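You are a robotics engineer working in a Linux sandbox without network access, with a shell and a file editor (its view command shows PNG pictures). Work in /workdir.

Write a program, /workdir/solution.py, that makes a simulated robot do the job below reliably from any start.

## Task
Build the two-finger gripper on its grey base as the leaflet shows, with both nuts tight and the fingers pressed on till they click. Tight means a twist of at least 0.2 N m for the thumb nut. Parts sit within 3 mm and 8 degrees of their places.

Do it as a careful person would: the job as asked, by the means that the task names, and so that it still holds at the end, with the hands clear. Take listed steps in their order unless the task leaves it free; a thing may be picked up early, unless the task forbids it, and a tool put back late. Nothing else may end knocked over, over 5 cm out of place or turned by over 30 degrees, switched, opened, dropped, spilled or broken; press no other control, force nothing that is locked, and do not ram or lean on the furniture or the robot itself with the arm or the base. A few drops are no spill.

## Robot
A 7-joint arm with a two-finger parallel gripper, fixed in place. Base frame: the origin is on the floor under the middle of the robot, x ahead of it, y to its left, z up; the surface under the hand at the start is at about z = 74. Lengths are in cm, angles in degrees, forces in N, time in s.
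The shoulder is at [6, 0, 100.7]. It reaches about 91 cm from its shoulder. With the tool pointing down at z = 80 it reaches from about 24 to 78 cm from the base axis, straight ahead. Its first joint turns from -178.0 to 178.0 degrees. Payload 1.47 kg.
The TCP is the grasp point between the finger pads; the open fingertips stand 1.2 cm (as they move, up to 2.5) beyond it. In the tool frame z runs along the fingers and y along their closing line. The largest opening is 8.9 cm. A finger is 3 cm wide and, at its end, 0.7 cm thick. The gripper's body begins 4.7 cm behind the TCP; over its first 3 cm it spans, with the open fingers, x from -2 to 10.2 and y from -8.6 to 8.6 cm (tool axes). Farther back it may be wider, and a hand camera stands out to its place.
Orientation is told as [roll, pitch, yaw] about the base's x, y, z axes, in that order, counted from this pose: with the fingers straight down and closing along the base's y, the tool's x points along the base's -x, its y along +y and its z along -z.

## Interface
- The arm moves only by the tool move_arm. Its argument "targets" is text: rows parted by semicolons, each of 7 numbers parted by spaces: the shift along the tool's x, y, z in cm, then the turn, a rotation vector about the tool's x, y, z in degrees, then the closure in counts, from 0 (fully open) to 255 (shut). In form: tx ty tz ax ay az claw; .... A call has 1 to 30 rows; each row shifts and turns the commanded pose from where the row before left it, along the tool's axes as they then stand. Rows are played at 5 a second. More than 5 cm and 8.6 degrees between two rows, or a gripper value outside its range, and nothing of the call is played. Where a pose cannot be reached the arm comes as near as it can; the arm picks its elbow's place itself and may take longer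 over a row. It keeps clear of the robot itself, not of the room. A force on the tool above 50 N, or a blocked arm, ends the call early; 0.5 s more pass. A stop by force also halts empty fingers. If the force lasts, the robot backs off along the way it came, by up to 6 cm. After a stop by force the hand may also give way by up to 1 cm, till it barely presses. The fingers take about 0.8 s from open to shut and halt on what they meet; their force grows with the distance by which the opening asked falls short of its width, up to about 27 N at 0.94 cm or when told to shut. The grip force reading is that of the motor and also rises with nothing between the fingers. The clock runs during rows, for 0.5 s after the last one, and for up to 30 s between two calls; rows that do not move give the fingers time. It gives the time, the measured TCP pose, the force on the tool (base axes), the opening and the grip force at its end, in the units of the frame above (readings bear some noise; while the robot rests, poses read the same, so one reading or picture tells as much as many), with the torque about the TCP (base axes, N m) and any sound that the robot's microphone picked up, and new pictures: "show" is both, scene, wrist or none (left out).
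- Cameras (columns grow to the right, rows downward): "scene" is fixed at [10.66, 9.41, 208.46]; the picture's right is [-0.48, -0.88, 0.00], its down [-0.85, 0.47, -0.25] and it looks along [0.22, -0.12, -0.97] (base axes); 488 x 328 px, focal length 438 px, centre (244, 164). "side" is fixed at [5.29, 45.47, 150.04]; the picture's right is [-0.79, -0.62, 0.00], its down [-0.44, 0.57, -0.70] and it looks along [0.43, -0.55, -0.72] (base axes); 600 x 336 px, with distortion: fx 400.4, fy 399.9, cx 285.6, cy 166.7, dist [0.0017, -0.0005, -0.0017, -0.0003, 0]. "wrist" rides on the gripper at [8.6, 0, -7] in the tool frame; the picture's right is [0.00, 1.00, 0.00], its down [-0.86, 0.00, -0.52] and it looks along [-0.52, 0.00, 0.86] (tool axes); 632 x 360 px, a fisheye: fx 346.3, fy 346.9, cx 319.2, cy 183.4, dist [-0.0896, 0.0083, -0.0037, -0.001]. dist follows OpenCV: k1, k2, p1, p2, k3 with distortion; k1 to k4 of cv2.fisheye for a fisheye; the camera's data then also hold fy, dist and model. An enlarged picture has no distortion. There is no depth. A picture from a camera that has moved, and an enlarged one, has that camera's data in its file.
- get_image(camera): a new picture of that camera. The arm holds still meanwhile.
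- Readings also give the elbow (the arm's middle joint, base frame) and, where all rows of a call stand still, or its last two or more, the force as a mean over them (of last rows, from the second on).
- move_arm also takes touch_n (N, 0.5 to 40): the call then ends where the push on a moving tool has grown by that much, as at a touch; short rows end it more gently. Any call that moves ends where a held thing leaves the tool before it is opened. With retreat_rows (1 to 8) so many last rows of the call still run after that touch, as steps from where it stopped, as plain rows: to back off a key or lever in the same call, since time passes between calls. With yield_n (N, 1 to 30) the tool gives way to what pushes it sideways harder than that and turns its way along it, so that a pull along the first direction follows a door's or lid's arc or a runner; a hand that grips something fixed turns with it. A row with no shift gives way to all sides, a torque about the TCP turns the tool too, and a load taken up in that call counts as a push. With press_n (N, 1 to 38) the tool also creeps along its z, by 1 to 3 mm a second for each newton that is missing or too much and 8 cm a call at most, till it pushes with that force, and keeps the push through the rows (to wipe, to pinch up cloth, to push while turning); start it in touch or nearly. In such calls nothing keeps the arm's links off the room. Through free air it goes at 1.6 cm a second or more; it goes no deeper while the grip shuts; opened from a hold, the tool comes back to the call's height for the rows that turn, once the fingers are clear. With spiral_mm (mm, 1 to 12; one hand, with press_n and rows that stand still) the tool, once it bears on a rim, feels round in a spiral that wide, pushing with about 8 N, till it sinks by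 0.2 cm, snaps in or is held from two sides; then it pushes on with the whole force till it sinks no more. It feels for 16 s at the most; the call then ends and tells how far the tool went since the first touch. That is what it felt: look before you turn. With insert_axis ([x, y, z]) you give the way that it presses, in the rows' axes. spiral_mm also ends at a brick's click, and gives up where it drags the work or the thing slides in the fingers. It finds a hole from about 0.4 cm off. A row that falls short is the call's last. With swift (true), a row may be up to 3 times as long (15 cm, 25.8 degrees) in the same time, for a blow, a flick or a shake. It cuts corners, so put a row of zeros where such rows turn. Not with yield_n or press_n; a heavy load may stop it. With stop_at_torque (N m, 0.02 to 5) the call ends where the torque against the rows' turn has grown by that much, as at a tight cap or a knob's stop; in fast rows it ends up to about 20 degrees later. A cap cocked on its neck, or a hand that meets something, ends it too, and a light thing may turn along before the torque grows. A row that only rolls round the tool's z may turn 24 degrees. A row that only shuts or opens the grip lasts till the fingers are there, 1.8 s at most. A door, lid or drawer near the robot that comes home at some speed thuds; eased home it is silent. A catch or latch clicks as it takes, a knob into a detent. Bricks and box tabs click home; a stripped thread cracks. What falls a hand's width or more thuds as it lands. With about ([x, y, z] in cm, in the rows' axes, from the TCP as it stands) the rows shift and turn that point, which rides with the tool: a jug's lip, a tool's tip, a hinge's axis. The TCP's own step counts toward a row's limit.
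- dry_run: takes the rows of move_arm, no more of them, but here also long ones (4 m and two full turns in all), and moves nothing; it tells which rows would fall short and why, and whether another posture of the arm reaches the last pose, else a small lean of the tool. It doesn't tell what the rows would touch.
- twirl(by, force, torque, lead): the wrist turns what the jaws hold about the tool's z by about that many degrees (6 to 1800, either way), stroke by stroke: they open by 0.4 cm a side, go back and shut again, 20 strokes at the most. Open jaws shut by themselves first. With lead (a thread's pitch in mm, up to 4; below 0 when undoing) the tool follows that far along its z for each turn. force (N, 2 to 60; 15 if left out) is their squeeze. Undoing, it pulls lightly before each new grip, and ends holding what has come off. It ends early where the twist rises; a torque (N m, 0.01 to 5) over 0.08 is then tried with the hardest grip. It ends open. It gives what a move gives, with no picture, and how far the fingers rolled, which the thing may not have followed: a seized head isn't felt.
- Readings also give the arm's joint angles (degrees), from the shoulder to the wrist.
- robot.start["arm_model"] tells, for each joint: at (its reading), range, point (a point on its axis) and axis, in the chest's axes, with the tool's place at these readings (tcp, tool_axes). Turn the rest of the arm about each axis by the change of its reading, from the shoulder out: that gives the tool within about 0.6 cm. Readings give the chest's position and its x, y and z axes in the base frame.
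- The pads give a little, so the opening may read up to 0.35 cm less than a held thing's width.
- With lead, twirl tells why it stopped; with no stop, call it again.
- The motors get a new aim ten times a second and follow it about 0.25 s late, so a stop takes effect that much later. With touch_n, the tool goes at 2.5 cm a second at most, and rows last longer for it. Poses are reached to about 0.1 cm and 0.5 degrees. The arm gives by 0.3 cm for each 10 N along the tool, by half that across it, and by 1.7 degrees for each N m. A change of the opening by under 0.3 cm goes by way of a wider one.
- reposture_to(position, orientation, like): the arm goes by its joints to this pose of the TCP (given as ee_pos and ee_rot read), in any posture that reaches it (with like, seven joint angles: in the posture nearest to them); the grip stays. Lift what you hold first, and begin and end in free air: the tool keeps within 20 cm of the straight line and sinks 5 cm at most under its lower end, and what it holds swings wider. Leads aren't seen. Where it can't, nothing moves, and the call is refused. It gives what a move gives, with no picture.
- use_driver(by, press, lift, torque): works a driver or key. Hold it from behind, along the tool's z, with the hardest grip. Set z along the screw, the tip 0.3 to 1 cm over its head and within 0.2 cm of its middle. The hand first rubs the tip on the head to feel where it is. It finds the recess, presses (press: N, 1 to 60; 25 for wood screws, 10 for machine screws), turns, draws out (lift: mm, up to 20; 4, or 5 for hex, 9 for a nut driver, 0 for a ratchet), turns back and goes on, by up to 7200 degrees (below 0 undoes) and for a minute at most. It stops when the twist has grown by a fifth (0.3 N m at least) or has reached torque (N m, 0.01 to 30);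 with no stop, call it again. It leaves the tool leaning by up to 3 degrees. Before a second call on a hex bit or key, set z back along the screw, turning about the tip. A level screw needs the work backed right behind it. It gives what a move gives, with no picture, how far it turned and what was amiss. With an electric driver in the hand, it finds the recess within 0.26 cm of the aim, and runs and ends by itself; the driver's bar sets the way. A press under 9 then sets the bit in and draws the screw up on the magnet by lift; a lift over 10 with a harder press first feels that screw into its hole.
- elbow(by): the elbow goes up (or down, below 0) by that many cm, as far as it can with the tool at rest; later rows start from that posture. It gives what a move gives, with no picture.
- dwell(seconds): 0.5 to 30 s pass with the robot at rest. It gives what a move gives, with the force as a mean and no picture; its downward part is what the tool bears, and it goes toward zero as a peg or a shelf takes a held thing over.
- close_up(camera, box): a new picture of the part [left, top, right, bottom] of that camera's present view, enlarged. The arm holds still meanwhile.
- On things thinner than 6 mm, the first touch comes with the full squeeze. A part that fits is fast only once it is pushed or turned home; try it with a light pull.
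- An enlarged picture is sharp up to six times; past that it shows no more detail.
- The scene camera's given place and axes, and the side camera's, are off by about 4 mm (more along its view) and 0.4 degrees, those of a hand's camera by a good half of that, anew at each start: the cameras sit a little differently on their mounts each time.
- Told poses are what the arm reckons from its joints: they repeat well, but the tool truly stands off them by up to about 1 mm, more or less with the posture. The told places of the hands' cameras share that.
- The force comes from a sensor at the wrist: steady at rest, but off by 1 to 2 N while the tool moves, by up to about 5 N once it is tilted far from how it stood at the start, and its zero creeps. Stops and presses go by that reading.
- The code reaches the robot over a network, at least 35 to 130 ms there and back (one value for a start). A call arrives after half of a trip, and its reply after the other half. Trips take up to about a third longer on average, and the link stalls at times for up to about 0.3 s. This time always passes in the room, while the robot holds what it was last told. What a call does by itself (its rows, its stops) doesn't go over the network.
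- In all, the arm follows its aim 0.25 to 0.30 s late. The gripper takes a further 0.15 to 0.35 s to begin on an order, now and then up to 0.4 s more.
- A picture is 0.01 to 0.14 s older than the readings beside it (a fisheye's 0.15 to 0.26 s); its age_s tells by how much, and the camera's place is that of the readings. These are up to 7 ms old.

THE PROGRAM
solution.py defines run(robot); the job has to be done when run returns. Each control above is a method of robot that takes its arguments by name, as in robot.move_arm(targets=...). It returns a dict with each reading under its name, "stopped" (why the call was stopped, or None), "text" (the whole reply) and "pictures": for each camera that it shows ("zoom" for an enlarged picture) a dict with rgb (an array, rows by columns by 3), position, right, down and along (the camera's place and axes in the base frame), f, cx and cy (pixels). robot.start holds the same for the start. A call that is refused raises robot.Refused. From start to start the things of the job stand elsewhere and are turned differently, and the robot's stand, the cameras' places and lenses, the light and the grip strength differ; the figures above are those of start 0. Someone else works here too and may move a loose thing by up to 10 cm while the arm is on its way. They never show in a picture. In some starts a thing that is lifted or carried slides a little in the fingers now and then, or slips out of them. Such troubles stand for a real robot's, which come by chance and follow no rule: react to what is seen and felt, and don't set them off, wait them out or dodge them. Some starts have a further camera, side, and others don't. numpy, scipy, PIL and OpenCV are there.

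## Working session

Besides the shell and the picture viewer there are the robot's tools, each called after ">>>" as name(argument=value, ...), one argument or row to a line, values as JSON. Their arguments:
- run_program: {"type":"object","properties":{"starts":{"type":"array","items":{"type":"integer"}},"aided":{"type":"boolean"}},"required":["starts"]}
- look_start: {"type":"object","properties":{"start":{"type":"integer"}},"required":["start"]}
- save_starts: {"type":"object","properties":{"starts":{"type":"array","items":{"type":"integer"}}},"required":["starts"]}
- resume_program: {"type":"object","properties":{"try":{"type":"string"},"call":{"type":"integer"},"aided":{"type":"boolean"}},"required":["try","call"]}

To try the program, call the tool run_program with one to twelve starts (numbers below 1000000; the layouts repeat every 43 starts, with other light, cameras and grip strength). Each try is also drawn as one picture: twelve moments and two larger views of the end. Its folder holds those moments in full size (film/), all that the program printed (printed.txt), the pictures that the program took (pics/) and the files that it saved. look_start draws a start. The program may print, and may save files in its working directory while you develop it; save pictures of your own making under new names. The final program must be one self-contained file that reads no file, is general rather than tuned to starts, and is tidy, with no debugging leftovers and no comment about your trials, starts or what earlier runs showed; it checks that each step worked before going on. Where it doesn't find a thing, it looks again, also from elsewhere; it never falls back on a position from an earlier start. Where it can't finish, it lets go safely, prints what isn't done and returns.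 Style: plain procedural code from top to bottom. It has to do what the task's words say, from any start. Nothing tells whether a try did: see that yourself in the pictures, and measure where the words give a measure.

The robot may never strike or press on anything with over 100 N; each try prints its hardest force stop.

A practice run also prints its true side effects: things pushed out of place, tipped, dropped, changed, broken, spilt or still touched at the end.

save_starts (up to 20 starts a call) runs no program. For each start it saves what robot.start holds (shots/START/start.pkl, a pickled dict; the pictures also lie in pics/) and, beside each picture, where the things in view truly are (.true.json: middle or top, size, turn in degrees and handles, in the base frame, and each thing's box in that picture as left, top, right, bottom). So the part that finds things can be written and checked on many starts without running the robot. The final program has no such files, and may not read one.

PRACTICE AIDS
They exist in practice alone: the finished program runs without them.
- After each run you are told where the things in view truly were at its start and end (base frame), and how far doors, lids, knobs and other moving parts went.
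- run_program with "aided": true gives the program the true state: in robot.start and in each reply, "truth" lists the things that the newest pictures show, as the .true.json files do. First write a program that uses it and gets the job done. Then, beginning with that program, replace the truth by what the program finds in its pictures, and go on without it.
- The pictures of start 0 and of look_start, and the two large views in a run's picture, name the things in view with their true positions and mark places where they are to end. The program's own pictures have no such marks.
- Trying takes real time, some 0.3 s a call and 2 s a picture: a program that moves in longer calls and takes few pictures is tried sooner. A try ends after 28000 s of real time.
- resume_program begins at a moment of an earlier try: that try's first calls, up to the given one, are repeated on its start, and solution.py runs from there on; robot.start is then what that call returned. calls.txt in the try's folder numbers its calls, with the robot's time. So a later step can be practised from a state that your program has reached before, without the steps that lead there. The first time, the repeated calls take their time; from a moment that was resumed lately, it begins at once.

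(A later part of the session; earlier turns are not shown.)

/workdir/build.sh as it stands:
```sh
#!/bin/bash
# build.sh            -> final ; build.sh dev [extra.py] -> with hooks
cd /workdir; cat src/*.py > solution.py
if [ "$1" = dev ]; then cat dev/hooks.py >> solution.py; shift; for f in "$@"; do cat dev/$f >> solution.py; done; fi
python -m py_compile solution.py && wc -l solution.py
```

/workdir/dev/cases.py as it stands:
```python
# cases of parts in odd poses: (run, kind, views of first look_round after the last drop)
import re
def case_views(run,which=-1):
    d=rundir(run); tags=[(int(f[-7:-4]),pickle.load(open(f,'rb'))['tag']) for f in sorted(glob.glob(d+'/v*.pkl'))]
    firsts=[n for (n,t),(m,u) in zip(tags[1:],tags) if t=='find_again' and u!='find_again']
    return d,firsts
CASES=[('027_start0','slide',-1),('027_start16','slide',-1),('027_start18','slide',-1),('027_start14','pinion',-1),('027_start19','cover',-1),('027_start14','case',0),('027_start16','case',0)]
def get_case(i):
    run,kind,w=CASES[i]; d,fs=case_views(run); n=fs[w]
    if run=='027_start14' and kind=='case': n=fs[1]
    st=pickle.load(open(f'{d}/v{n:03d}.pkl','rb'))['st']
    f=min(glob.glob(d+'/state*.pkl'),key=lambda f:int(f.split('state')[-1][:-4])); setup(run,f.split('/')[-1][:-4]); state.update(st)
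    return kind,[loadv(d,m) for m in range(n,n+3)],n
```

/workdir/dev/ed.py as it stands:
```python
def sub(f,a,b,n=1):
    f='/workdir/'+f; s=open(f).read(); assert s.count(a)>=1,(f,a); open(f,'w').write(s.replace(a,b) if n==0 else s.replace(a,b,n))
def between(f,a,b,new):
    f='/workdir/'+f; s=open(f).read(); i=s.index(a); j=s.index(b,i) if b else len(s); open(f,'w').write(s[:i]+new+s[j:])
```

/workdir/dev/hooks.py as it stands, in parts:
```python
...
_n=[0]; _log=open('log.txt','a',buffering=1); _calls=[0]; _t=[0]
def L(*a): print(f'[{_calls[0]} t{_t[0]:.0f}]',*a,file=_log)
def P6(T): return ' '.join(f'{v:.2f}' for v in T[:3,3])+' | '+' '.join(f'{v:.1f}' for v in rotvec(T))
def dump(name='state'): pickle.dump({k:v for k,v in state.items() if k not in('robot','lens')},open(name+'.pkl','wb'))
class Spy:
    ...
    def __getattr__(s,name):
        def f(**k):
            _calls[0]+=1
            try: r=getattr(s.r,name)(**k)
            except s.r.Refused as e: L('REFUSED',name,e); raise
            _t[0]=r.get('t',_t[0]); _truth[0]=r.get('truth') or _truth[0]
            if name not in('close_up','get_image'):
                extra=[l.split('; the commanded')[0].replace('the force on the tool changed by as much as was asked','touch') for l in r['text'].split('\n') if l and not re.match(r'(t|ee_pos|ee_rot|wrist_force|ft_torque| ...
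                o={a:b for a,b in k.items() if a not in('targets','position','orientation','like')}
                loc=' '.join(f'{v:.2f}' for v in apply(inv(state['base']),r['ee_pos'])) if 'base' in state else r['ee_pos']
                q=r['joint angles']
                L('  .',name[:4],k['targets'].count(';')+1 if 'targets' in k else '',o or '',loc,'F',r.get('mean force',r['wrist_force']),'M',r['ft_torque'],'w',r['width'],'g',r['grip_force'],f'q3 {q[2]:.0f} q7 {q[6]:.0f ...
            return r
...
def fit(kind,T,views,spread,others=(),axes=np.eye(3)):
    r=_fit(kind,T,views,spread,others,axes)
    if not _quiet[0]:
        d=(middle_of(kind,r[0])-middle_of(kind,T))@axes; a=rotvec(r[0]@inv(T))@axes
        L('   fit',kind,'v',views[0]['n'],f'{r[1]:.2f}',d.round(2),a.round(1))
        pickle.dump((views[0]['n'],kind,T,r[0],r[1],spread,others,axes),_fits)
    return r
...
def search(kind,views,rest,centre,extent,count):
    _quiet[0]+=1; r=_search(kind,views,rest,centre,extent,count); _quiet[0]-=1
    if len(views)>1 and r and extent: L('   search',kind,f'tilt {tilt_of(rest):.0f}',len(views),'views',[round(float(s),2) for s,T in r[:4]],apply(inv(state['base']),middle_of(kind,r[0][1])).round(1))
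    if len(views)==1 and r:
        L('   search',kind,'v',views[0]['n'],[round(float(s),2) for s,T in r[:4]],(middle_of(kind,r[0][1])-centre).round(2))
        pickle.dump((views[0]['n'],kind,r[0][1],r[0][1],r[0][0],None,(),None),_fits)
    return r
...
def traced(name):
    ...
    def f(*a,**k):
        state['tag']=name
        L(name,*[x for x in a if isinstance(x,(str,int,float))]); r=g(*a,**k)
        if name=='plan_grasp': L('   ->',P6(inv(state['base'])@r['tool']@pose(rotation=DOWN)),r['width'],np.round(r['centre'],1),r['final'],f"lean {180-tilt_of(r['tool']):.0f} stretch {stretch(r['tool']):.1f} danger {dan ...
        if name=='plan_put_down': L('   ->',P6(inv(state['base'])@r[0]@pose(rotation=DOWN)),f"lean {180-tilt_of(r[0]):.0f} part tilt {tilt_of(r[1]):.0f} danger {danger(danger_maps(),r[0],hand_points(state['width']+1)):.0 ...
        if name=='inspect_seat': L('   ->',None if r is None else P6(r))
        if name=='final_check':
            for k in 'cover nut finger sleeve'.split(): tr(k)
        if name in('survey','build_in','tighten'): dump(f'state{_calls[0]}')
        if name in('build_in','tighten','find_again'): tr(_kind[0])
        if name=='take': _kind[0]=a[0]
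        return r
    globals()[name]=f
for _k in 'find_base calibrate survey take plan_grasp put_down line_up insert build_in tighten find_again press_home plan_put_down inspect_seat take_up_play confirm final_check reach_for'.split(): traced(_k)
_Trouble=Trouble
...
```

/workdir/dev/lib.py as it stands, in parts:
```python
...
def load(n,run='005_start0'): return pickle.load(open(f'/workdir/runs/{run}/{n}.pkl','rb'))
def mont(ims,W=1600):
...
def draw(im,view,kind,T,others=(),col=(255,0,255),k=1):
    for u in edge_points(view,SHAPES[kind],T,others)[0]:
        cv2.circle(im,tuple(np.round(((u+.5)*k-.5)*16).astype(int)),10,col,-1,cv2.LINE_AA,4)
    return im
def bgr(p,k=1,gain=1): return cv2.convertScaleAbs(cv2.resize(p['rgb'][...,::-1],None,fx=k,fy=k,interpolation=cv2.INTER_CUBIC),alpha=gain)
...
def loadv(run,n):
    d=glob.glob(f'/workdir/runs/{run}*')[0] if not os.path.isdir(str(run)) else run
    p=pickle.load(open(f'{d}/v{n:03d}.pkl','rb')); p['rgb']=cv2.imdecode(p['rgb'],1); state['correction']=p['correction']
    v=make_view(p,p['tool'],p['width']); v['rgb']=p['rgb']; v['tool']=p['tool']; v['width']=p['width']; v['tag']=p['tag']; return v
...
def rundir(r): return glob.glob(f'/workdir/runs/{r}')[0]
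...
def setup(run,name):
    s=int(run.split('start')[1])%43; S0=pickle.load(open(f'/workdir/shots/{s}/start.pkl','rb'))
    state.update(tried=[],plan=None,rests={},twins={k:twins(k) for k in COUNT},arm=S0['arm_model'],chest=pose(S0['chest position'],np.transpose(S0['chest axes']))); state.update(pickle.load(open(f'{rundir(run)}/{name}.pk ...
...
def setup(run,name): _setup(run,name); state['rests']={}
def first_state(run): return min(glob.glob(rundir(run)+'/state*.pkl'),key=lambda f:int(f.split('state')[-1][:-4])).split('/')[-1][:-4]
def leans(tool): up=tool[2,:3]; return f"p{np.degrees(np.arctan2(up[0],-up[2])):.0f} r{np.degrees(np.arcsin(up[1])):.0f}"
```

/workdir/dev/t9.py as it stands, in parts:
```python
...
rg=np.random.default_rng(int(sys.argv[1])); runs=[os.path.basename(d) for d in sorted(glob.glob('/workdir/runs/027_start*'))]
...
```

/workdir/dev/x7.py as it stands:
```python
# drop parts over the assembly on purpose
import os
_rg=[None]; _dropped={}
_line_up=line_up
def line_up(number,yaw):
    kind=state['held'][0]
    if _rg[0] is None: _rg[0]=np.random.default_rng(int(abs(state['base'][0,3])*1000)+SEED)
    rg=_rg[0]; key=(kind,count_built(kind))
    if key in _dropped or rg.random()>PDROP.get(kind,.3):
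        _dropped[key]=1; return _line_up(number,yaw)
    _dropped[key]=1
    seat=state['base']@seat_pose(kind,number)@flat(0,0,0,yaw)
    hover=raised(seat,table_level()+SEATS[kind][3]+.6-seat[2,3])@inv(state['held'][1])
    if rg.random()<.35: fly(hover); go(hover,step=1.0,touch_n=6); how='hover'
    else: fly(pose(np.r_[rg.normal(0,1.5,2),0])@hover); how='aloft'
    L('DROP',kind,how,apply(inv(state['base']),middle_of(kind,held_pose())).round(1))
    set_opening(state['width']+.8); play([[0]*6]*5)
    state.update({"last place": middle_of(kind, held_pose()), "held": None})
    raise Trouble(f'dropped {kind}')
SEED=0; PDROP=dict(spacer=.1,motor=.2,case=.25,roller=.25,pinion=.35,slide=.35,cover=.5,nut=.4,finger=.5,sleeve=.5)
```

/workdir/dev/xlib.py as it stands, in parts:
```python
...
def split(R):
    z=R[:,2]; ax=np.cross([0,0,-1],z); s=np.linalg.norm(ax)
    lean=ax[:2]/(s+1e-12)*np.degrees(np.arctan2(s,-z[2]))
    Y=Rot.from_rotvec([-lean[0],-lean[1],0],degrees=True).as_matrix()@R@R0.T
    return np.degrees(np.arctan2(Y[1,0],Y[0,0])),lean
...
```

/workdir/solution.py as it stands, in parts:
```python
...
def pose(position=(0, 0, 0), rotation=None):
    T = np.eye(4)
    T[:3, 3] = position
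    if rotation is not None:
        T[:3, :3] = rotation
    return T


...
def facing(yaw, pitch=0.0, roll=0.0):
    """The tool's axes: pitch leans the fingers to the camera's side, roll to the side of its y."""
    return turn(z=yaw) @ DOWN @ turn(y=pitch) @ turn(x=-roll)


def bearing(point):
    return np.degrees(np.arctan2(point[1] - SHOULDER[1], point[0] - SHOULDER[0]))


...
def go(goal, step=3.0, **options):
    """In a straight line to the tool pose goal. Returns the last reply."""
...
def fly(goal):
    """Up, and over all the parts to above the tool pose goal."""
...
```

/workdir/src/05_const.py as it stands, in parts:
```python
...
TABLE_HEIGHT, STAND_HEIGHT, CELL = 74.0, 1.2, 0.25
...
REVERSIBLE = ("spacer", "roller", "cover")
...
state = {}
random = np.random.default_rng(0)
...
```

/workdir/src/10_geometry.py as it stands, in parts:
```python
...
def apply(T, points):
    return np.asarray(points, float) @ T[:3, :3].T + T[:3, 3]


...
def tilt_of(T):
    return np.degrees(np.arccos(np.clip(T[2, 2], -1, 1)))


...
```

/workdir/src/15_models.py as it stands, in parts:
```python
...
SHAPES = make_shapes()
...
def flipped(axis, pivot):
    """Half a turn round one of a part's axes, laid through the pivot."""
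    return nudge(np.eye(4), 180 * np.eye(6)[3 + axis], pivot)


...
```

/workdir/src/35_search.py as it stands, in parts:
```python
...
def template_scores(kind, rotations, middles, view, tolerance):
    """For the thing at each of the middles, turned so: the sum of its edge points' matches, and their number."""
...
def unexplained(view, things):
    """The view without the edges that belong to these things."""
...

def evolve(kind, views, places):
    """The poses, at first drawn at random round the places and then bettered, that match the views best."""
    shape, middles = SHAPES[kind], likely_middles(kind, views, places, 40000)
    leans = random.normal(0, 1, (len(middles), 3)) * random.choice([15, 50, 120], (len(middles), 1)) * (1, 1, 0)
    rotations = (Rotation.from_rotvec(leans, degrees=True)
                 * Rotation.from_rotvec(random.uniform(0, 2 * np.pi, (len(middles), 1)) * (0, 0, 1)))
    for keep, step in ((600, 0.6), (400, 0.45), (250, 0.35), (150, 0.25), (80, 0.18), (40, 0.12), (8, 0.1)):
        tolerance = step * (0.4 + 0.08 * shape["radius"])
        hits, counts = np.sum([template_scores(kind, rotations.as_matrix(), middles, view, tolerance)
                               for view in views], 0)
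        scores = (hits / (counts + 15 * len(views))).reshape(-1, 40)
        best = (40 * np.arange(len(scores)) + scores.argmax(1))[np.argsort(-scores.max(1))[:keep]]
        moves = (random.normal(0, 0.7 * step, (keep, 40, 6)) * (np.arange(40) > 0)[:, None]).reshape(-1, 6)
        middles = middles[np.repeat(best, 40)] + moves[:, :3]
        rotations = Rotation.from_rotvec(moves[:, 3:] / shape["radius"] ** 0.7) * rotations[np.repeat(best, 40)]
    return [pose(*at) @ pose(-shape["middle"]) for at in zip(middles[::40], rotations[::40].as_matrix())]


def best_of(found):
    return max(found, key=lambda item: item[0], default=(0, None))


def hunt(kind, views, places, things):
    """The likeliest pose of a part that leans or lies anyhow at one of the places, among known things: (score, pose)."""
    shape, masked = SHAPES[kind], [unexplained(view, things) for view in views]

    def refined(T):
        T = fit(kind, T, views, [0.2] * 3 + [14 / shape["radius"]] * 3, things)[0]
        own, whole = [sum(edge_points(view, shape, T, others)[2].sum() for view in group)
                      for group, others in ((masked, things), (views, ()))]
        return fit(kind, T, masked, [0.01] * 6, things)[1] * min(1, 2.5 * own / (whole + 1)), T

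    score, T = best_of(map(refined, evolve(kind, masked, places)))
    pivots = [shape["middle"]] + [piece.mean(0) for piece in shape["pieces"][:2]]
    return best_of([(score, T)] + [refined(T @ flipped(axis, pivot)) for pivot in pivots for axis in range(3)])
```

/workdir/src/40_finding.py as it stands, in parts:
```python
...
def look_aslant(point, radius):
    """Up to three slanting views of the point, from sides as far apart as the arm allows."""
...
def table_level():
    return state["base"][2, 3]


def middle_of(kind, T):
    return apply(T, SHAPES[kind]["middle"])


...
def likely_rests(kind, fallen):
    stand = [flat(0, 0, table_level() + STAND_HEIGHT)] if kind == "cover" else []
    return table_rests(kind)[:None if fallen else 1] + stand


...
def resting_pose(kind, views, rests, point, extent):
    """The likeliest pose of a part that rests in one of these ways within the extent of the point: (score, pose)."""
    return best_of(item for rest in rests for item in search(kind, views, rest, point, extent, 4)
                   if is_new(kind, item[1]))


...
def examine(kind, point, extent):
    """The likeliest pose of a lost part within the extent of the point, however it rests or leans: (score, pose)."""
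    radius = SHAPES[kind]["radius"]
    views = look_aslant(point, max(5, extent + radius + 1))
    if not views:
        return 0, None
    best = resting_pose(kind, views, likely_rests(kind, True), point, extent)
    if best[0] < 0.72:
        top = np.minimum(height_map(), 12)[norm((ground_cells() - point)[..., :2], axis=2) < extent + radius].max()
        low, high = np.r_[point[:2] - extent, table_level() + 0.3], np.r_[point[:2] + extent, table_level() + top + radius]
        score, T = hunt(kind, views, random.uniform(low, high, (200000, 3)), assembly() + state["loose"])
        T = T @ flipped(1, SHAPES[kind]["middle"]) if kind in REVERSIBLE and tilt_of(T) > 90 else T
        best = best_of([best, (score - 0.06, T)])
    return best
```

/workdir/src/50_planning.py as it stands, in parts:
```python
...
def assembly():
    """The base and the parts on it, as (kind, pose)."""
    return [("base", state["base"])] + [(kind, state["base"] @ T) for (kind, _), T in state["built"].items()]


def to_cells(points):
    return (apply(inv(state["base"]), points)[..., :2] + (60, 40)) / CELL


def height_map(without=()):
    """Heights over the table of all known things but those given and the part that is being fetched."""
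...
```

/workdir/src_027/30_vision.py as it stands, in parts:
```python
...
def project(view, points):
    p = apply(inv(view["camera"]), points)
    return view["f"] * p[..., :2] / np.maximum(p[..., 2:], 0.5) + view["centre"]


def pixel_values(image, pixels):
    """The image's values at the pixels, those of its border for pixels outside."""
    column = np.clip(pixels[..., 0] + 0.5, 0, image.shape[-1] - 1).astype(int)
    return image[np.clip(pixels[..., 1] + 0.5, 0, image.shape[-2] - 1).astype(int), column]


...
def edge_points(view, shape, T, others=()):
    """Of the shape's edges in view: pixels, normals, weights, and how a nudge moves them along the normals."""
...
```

View /tmp/a.png

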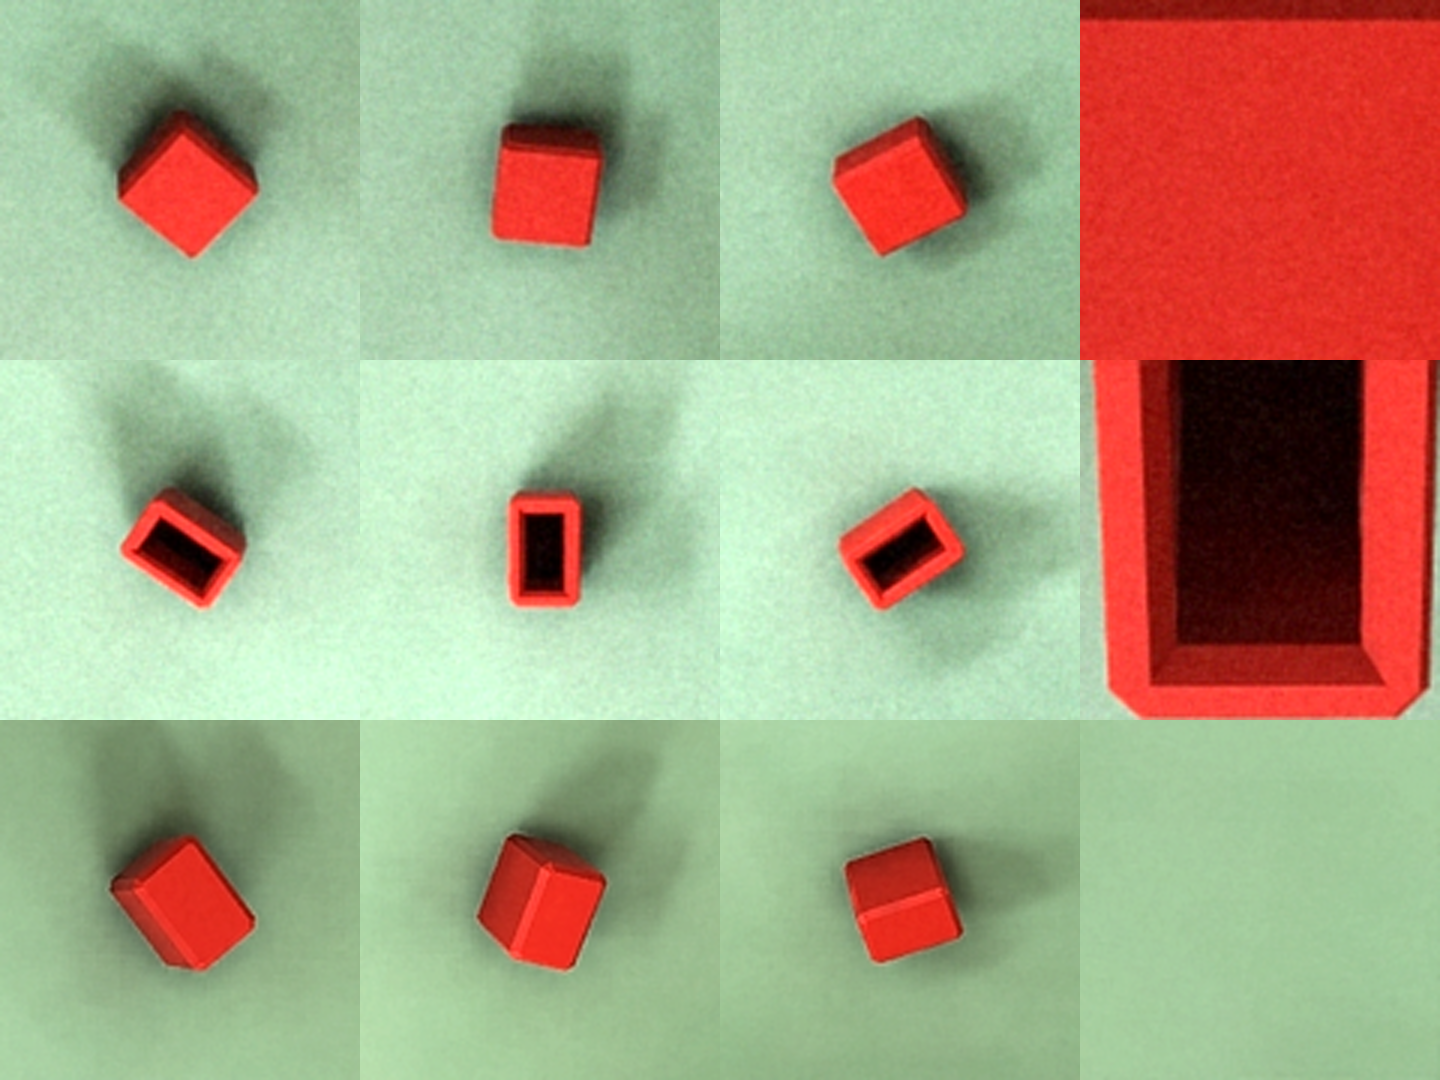

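```bash
cd /workdir; python - <<'E'
exec(open('dev/ed.py').read())
sub('src/35_search.py','''    score, T = best_of(map(refined, evolve(kind, masked, places)))
''','''    score, T = best_of(map(refined, evolve(kind, masked, places)))
    nearby = apply(T, shape["middle"]) + random.normal(0, 0.2 * shape["radius"], (20000, 3))
    score, T = best_of([(score, T), *map(refined, evolve(kind, masked, nearby))])
''')
E
cat > dev/t7.py <<'E'
exec(open('/workdir/dev/lib.py').read()); exec(open('/workdir/dev/cases.py').read())
ims=[]
for i in map(int,sys.argv[1].split(',')):
  if i==2:
        d=rundir('027_start18'); n=87; k='slide'; setup('027_start18','state51'); state.update(pickle.load(open(f'{d}/v{n:03d}.pkl','rb'))['st']); vs=[loadv(d,m) for m in range(n+3,n+6)]
  else:
        k,vs,n=get_case(i)
        if k!='case' and not os.environ.get('WIDE'): vs=[loadv(rundir(CASES[i][0]),m) for m in range(n+3,n+6)]
  for seed in range(int(sys.argv[2])):
    B=state['base']; t=time.time(); random=np.random.default_rng(seed)
    places=apply(B,random.uniform((-9,-9,.3),(9,9,12),(200000,3)))
    s,T=hunt(k,vs,places,assembly()+state['loose'])
    print(i,k,round(s,2),apply(inv(B),middle_of(k,T)).round(2),'tilt',tilt_of(T).round(),round(time.time()-t,1),'s',flush=True)
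    v=vs[1]; c=project(v,middle_of(k,T)).astype(int); im=draw(bgr(v),v,k,T,assembly()); c=np.clip(c,190,632-190); ims.append(im[c[1]-190:c[1]+190,c[0]-190:c[0]+190])
cv2.imwrite(sys.argv[3],mont(ims,1520))
E
cd dev; export OMP_NUM_THREADS=1 OPENBLAS_NUM_THREADS=1; (python t7.py 0,3 4 /tmp/b.png > /tmp/b.txt 2>&1 &); python t7.py 1,2 4 /tmp/a.png; sleep 5; cat /tmp/b.txt; tail -n +12 /tmp/t4.txt
```

```text
1 slide 0.54 [3.25 2.33 5.85] tilt 106.0 21.3 s
1 slide 0.7 [2.75 2.63 7.39] tilt 66.0 18.1 s
1 slide 0.49 [2.85 2.03 9.02] tilt 106.0 12.9 s
1 slide 0.49 [2.97 2.18 6.67] tilt 104.0 13.6 s
2 slide 0.75 [0.11 1.1  7.29] tilt 41.0 15.5 s
2 slide 0.75 [0.11 1.1  7.29] tilt 41.0 16.1 s
2 slide 0.75 [0.11 1.1  7.29] tilt 41.0 16.1 s
2 slide 0.75 [0.11 1.1  7.3 ] tilt 41.0 15.3 s
0 slide 0.63 [1.41 1.04 7.24] tilt 33.0 22.3 s
0 slide 0.64 [1.4  1.04 7.25] tilt 32.0 17.1 s
0 slide 0.64 [1.41 1.04 7.24] tilt 32.0 13.3 s
0 slide 0.64 [1.4  1.05 7.25] tilt 32.0 16.9 s
3 pinion 0.71 [1.74 0.49 6.36] tilt 0.0 18.0 s
3 pinion 0.71 [1.74 0.49 6.36] tilt 0.0 17.4 s
3 pinion 0.71 [1.74 0.49 6.36] tilt 0.0 16.8 s
start15 6s roller c73 w1.86 p38 r0 d12 -> p28 r0 [  3. -12.] t10 next 1 | cover c59 w0.385 p0 r0 d2 -> p0 r0 [22. -2.] t0 next 2 | sleeve c42 w1.5 p0 r0 d34 | sleeve c85 w1.5 p14 r0 d31 -> p14 r-0 [  3. -12.] t0 next 1
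start13 5s cover c58 w5.71 p14 r0 d3 -> p2 r0 [25. -5.] t12 next 1 | sleeve c86 w1.5 p14 r0 d31 -> p14 r-0 [-15. -10.] t0 next 1
start11 4s roller c37 w1.86 p0 r0 d35 | nut c54 w2.55 p14 r0 d0 -> p14 r0 [-20.   0.] t0 next 0 | finger c57 w0.8 p22 r0 d0 -> p22 r0 [-17.  -0.] t0 next 1
start10 7s pinion c59 w1.7 p30 r0 d0 -> p19 r0 [-15.   3.] t11 next 1 | cover c59 w0.385 p7 r0 d0 -> p7 r0 [ 25. -10.] t0 next 1 | finger c56 w0.8 p14 r0 d0 -> p14 r-0 [15. -8.] t0 next 1
start8 7s motor c55 w4.22 p7 r0 d3 -> p7 r-0 [ 20. -10.] t0 next 2 | cover c37 w5.71 p0 r0 d34 | nut c58 w2.55 p22 r0 d0 -> p22 r0 [-25.  -2.] t0 next 0
start7 7s roller c75 w1.86 p22 r0 d18 -> p22 r-0 [12. -8.] t0 next 0
start5 7s sleeve c65 w1.5 p7 r0 d13 -> p7 r0 [-10. -12.] t0 next 1
start4 7s cover c57 w0.385 p0 r0 d0 -> p0 r0 [27. -7.] t0 next 1 | sleeve c37 w2.3 p0 r0 d36
start1 5s 
```

View /tmp/a.png

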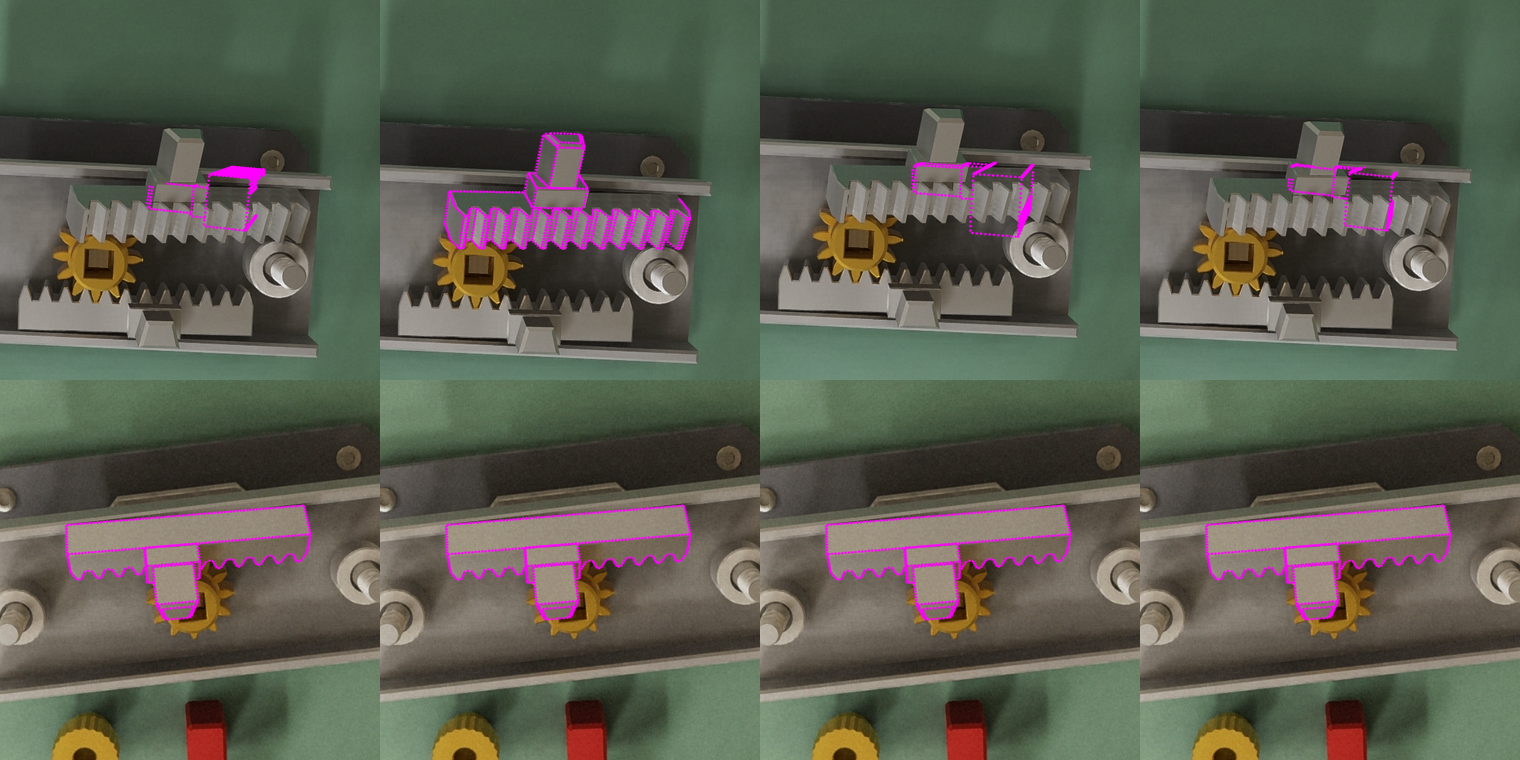

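```bash
cd /workdir; python - <<'E'
exec(open('dev/ed.py').read())
f='src/35_search.py'
sub(f,'def evolve(kind, views, places):','''def sunk_share(shape, rotations, middles, floor):
    """For the thing at each of the middles, turned so: how much of it would lie below the floor, a map of heights."""
    points = shape["points"][::len(shape["points"]) // 16] - shape["middle"]
    points = points @ np.swapaxes(rotations, -1, -2) + middles[:, None]
    return (points[..., 2] < pixel_values(floor, to_cells(points)) - 0.3).mean(1)


def evolve(kind, views, places, floor):''')
sub(f,'''        tolerance = step * (0.4 + 0.08 * shape["radius"])
        hits, counts = np.sum([template_scores(kind, rotations.as_matrix(), middles, view, tolerance)
                               for view in views], 0)
        scores = (hits / (counts + 15 * len(views))).reshape(-1, 40)
''','''        tolerance, turns = step * (0.4 + 0.08 * shape["radius"]), rotations.as_matrix()
        hits, counts = np.sum([template_scores(kind, turns, middles, view, tolerance) for view in views], 0)
        scores = (hits / (counts + 15 * len(views)) - sunk_share(shape, turns, middles, floor)).reshape(-1, 40)
''')
between(f,'def hunt',None,'''def hunt(kind, views, point, extent):
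    """The likeliest pose of a part that leans or lies anyhow near the point, among the known things: (score, pose)."""
    shape, things = SHAPES[kind], assembly() + state["loose"]
    masked = [unexplained(view, things) for view in views]
    floor = table_level() + cv2.erode(np.minimum(height_map(), 14), np.ones((5, 5)))

    def refined(T):
        T = fit(kind, T, views, [0.2] * 3 + [14 / shape["radius"]] * 3, things)[0]
        own, whole = [sum(edge_points(view, shape, T, others)[2].sum() for view in group)
                      for group, others in ((masked, things), (views, ()))]
        sunk = sunk_share(shape, T[:3, :3], middle_of(kind, T)[None], floor)[0]
        return fit(kind, T, masked, [0.01] * 6, things)[1] * min(1, 2.5 * own / (whole + 1)) - sunk, T

    places = point + random.uniform(-extent, extent, (200000, 3))
    beneath = pixel_values(cv2.dilate(floor, np.ones((int(shape["radius"] / CELL),) * 2)), to_cells(places))
    places[:, 2] = random.uniform(pixel_values(floor, to_cells(places)), beneath + shape["radius"] + 1)
    score, T = best_of(map(refined, evolve(kind, masked, places, floor)))
    places = middle_of(kind, T) + random.normal(0, 0.2 * shape["radius"], (20000, 3))
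    score, T = best_of([(score, T), *map(refined, evolve(kind, masked, places, floor))])
    pivots = [shape["middle"]] + [piece.mean(0) for piece in shape["pieces"][:2]]
    score, T = best_of([(score, T)] + [refined(T @ flipped(axis, pivot)) for pivot in pivots for axis in range(3)])
    return score, T @ flipped(1, shape["middle"]) if kind in REVERSIBLE and tilt_of(T) > 90 else T


''')
between('src/40_finding.py','    radius = SHAPES[kind]["radius"]\n    views = look_aslant',None,'''    views = look_aslant(point, extent + SHAPES[kind]["radius"] + 1)
    best = resting_pose(kind, views, likely_rests(kind, True) if views else (), point, extent)
    if views and best[0] < 0.72:
        score, T = hunt(kind, views, point, extent)
        best = best_of([best, (score - 0.06, T)])
    return best

''')
sub('dev/t7.py',"hunt(k,vs,places,assembly()+state['loose'])","hunt(k,vs,apply(B,(0,0,4)),9)")
E
cd dev; export OMP_NUM_THREADS=1 OPENBLAS_NUM_THREADS=1; (python t7.py 0,3,4,5,6 2 /tmp/b.png > /tmp/b.txt 2>&1 &); python t7.py 1 8 /tmp/a.png; sleep 35; cat /tmp/b.txt
```

```text
1 slide 0.7 [2.75 2.63 7.38] tilt 66.0 18.6 s
1 slide 0.69 [2.74 2.63 7.43] tilt 65.0 18.2 s
1 slide 0.7 [2.74 2.63 7.41] tilt 66.0 16.8 s
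1 slide 0.5 [2.89 2.02 8.85] tilt 106.0 13.4 s
1 slide 0.7 [2.74 2.63 7.43] tilt 66.0 17.2 s
1 slide 0.7 [2.74 2.63 7.45] tilt 65.0 14.9 s
1 slide 0.7 [2.75 2.63 7.41] tilt 65.0 13.8 s
1 slide 0.59 [3.16 0.75 6.51] tilt 114.0 17.3 s
0 slide 0.64 [1.4  1.05 7.25] tilt 32.0 13.7 s
0 slide 0.64 [1.41 1.04 7.25] tilt 33.0 14.9 s
3 pinion 0.71 [1.74 0.49 6.36] tilt 0.0 18.5 s
3 pinion 0.71 [1.74 0.49 6.36] tilt 0.0 14.9 s
4 cover 0.88 [-0.06  0.74  8.55] tilt 6.0 11.7 s
4 cover 0.88 [-0.07  0.74  8.55] tilt 6.0 10.7 s
5 case 0.82 [0.06 5.39 1.79] tilt 19.0 14.8 s
5 case 0.82 [0.06 5.39 1.76] tilt 18.0 13.9 s
6 case 0.85 [0.9  6.7  2.01] tilt 3.0 13.0 s
6 case 0.85 [0.91 6.7  2.01] tilt 3.0 13.7 s
```

```bash
cd /workdir; python - <<'E'
exec(open('dev/ed.py').read())
f='dev/hooks.py'
sub(f,"""f"lean {180-tilt_of(r['tool']):.0f} stretch""","""f"{leans(r['tool'])} stretch""")
sub(f,"""f"lean {180-tilt_of(r[0]):.0f} part tilt""","""f"{leans(r[0])} part tilt {tilt_of(r[0]@state['held'][1]):.0f} ->""")
sub(f,"        if name=='inspect_seat'","""        if name in('examine','hunt'): L('   ->',name,f'{r[0]:.2f}',*(() if r[1] is None else (apply(inv(state['base']),middle_of(a[0],r[1])).round(1),f'tilt {tilt_of(r[1]):.0f}',f'v{_n[0]}'))); r[1] is None or [pickle.dump((_n[0]-i,a[0],r[1],r[1],r[0],None,assembly(),None),_fits) for i in range(3)]
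        if name=='strange_spots': L('   ->',[apply(inv(state['base']),p)[:2].round().tolist() for p in r])
        if name=='inspect_seat'""")
sub(f,"final_check reach_for'","final_check reach_for examine hunt strange_spots'")
sub(f,"L(name,*[x for x in a if isinstance(x,(str,int,float))]); r=g(*a,**k)","L(name,*[x for x in a if isinstance(x,(str,int,float))]); q=name=='hunt'; _quiet[0]+=q; r=g(*a,**k); _quiet[0]-=q")
sub(f,"def dump(","""def leans(tool): up=tool[2,:3]; return f"p{np.degrees(np.arctan2(up[0],-up[2])):.0f} r{np.degrees(np.arcsin(up[1])):.0f}"
def dump(""")
sub(f,"            _calls[0]+=1\n","            _calls[0]+=1\n            if _t[0]>TMAX[0]: raise SystemExit('dev time limit')\n")
sub(f,"_n=[0];","TMAX=[3600]; _n=[0];")
sub(f,"    if len(views)>1 and r and extent:","    if len(views)>1 and r and extent and r[0][0]>.3:")
f='dev/x7.py'
between(f,"    if rg.random()<.35","    L('DROP'","""    u=rg.random()
    if u<.12: fly(hover); go(hover,step=1.0,touch_n=6); how='hover'
    elif u<.4: fly(pose(np.r_[rg.normal(0,2,2),0])@hover); how='aloft'
    else:
        p=(state['tool'][:3,3]+hover[:3,3])/2; p[2]=table_level(); how='way'
        fly(pose(p,facing(bearing(p)+180+rg.uniform(-80,80),rg.uniform(25,55))))
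""")
between(f,"SEED=0",None,"SEED=1; PDROP=dict(spacer=.25,motor=.3,case=.15,roller=.3,pinion=.5,slide=.35,cover=.3,nut=.4,finger=.5,sleeve=.4)\n")
E
./build.sh dev x7.py; python -m pyflakes solution.py 2>/dev/null | head
```

```text
1864 solution.py
```

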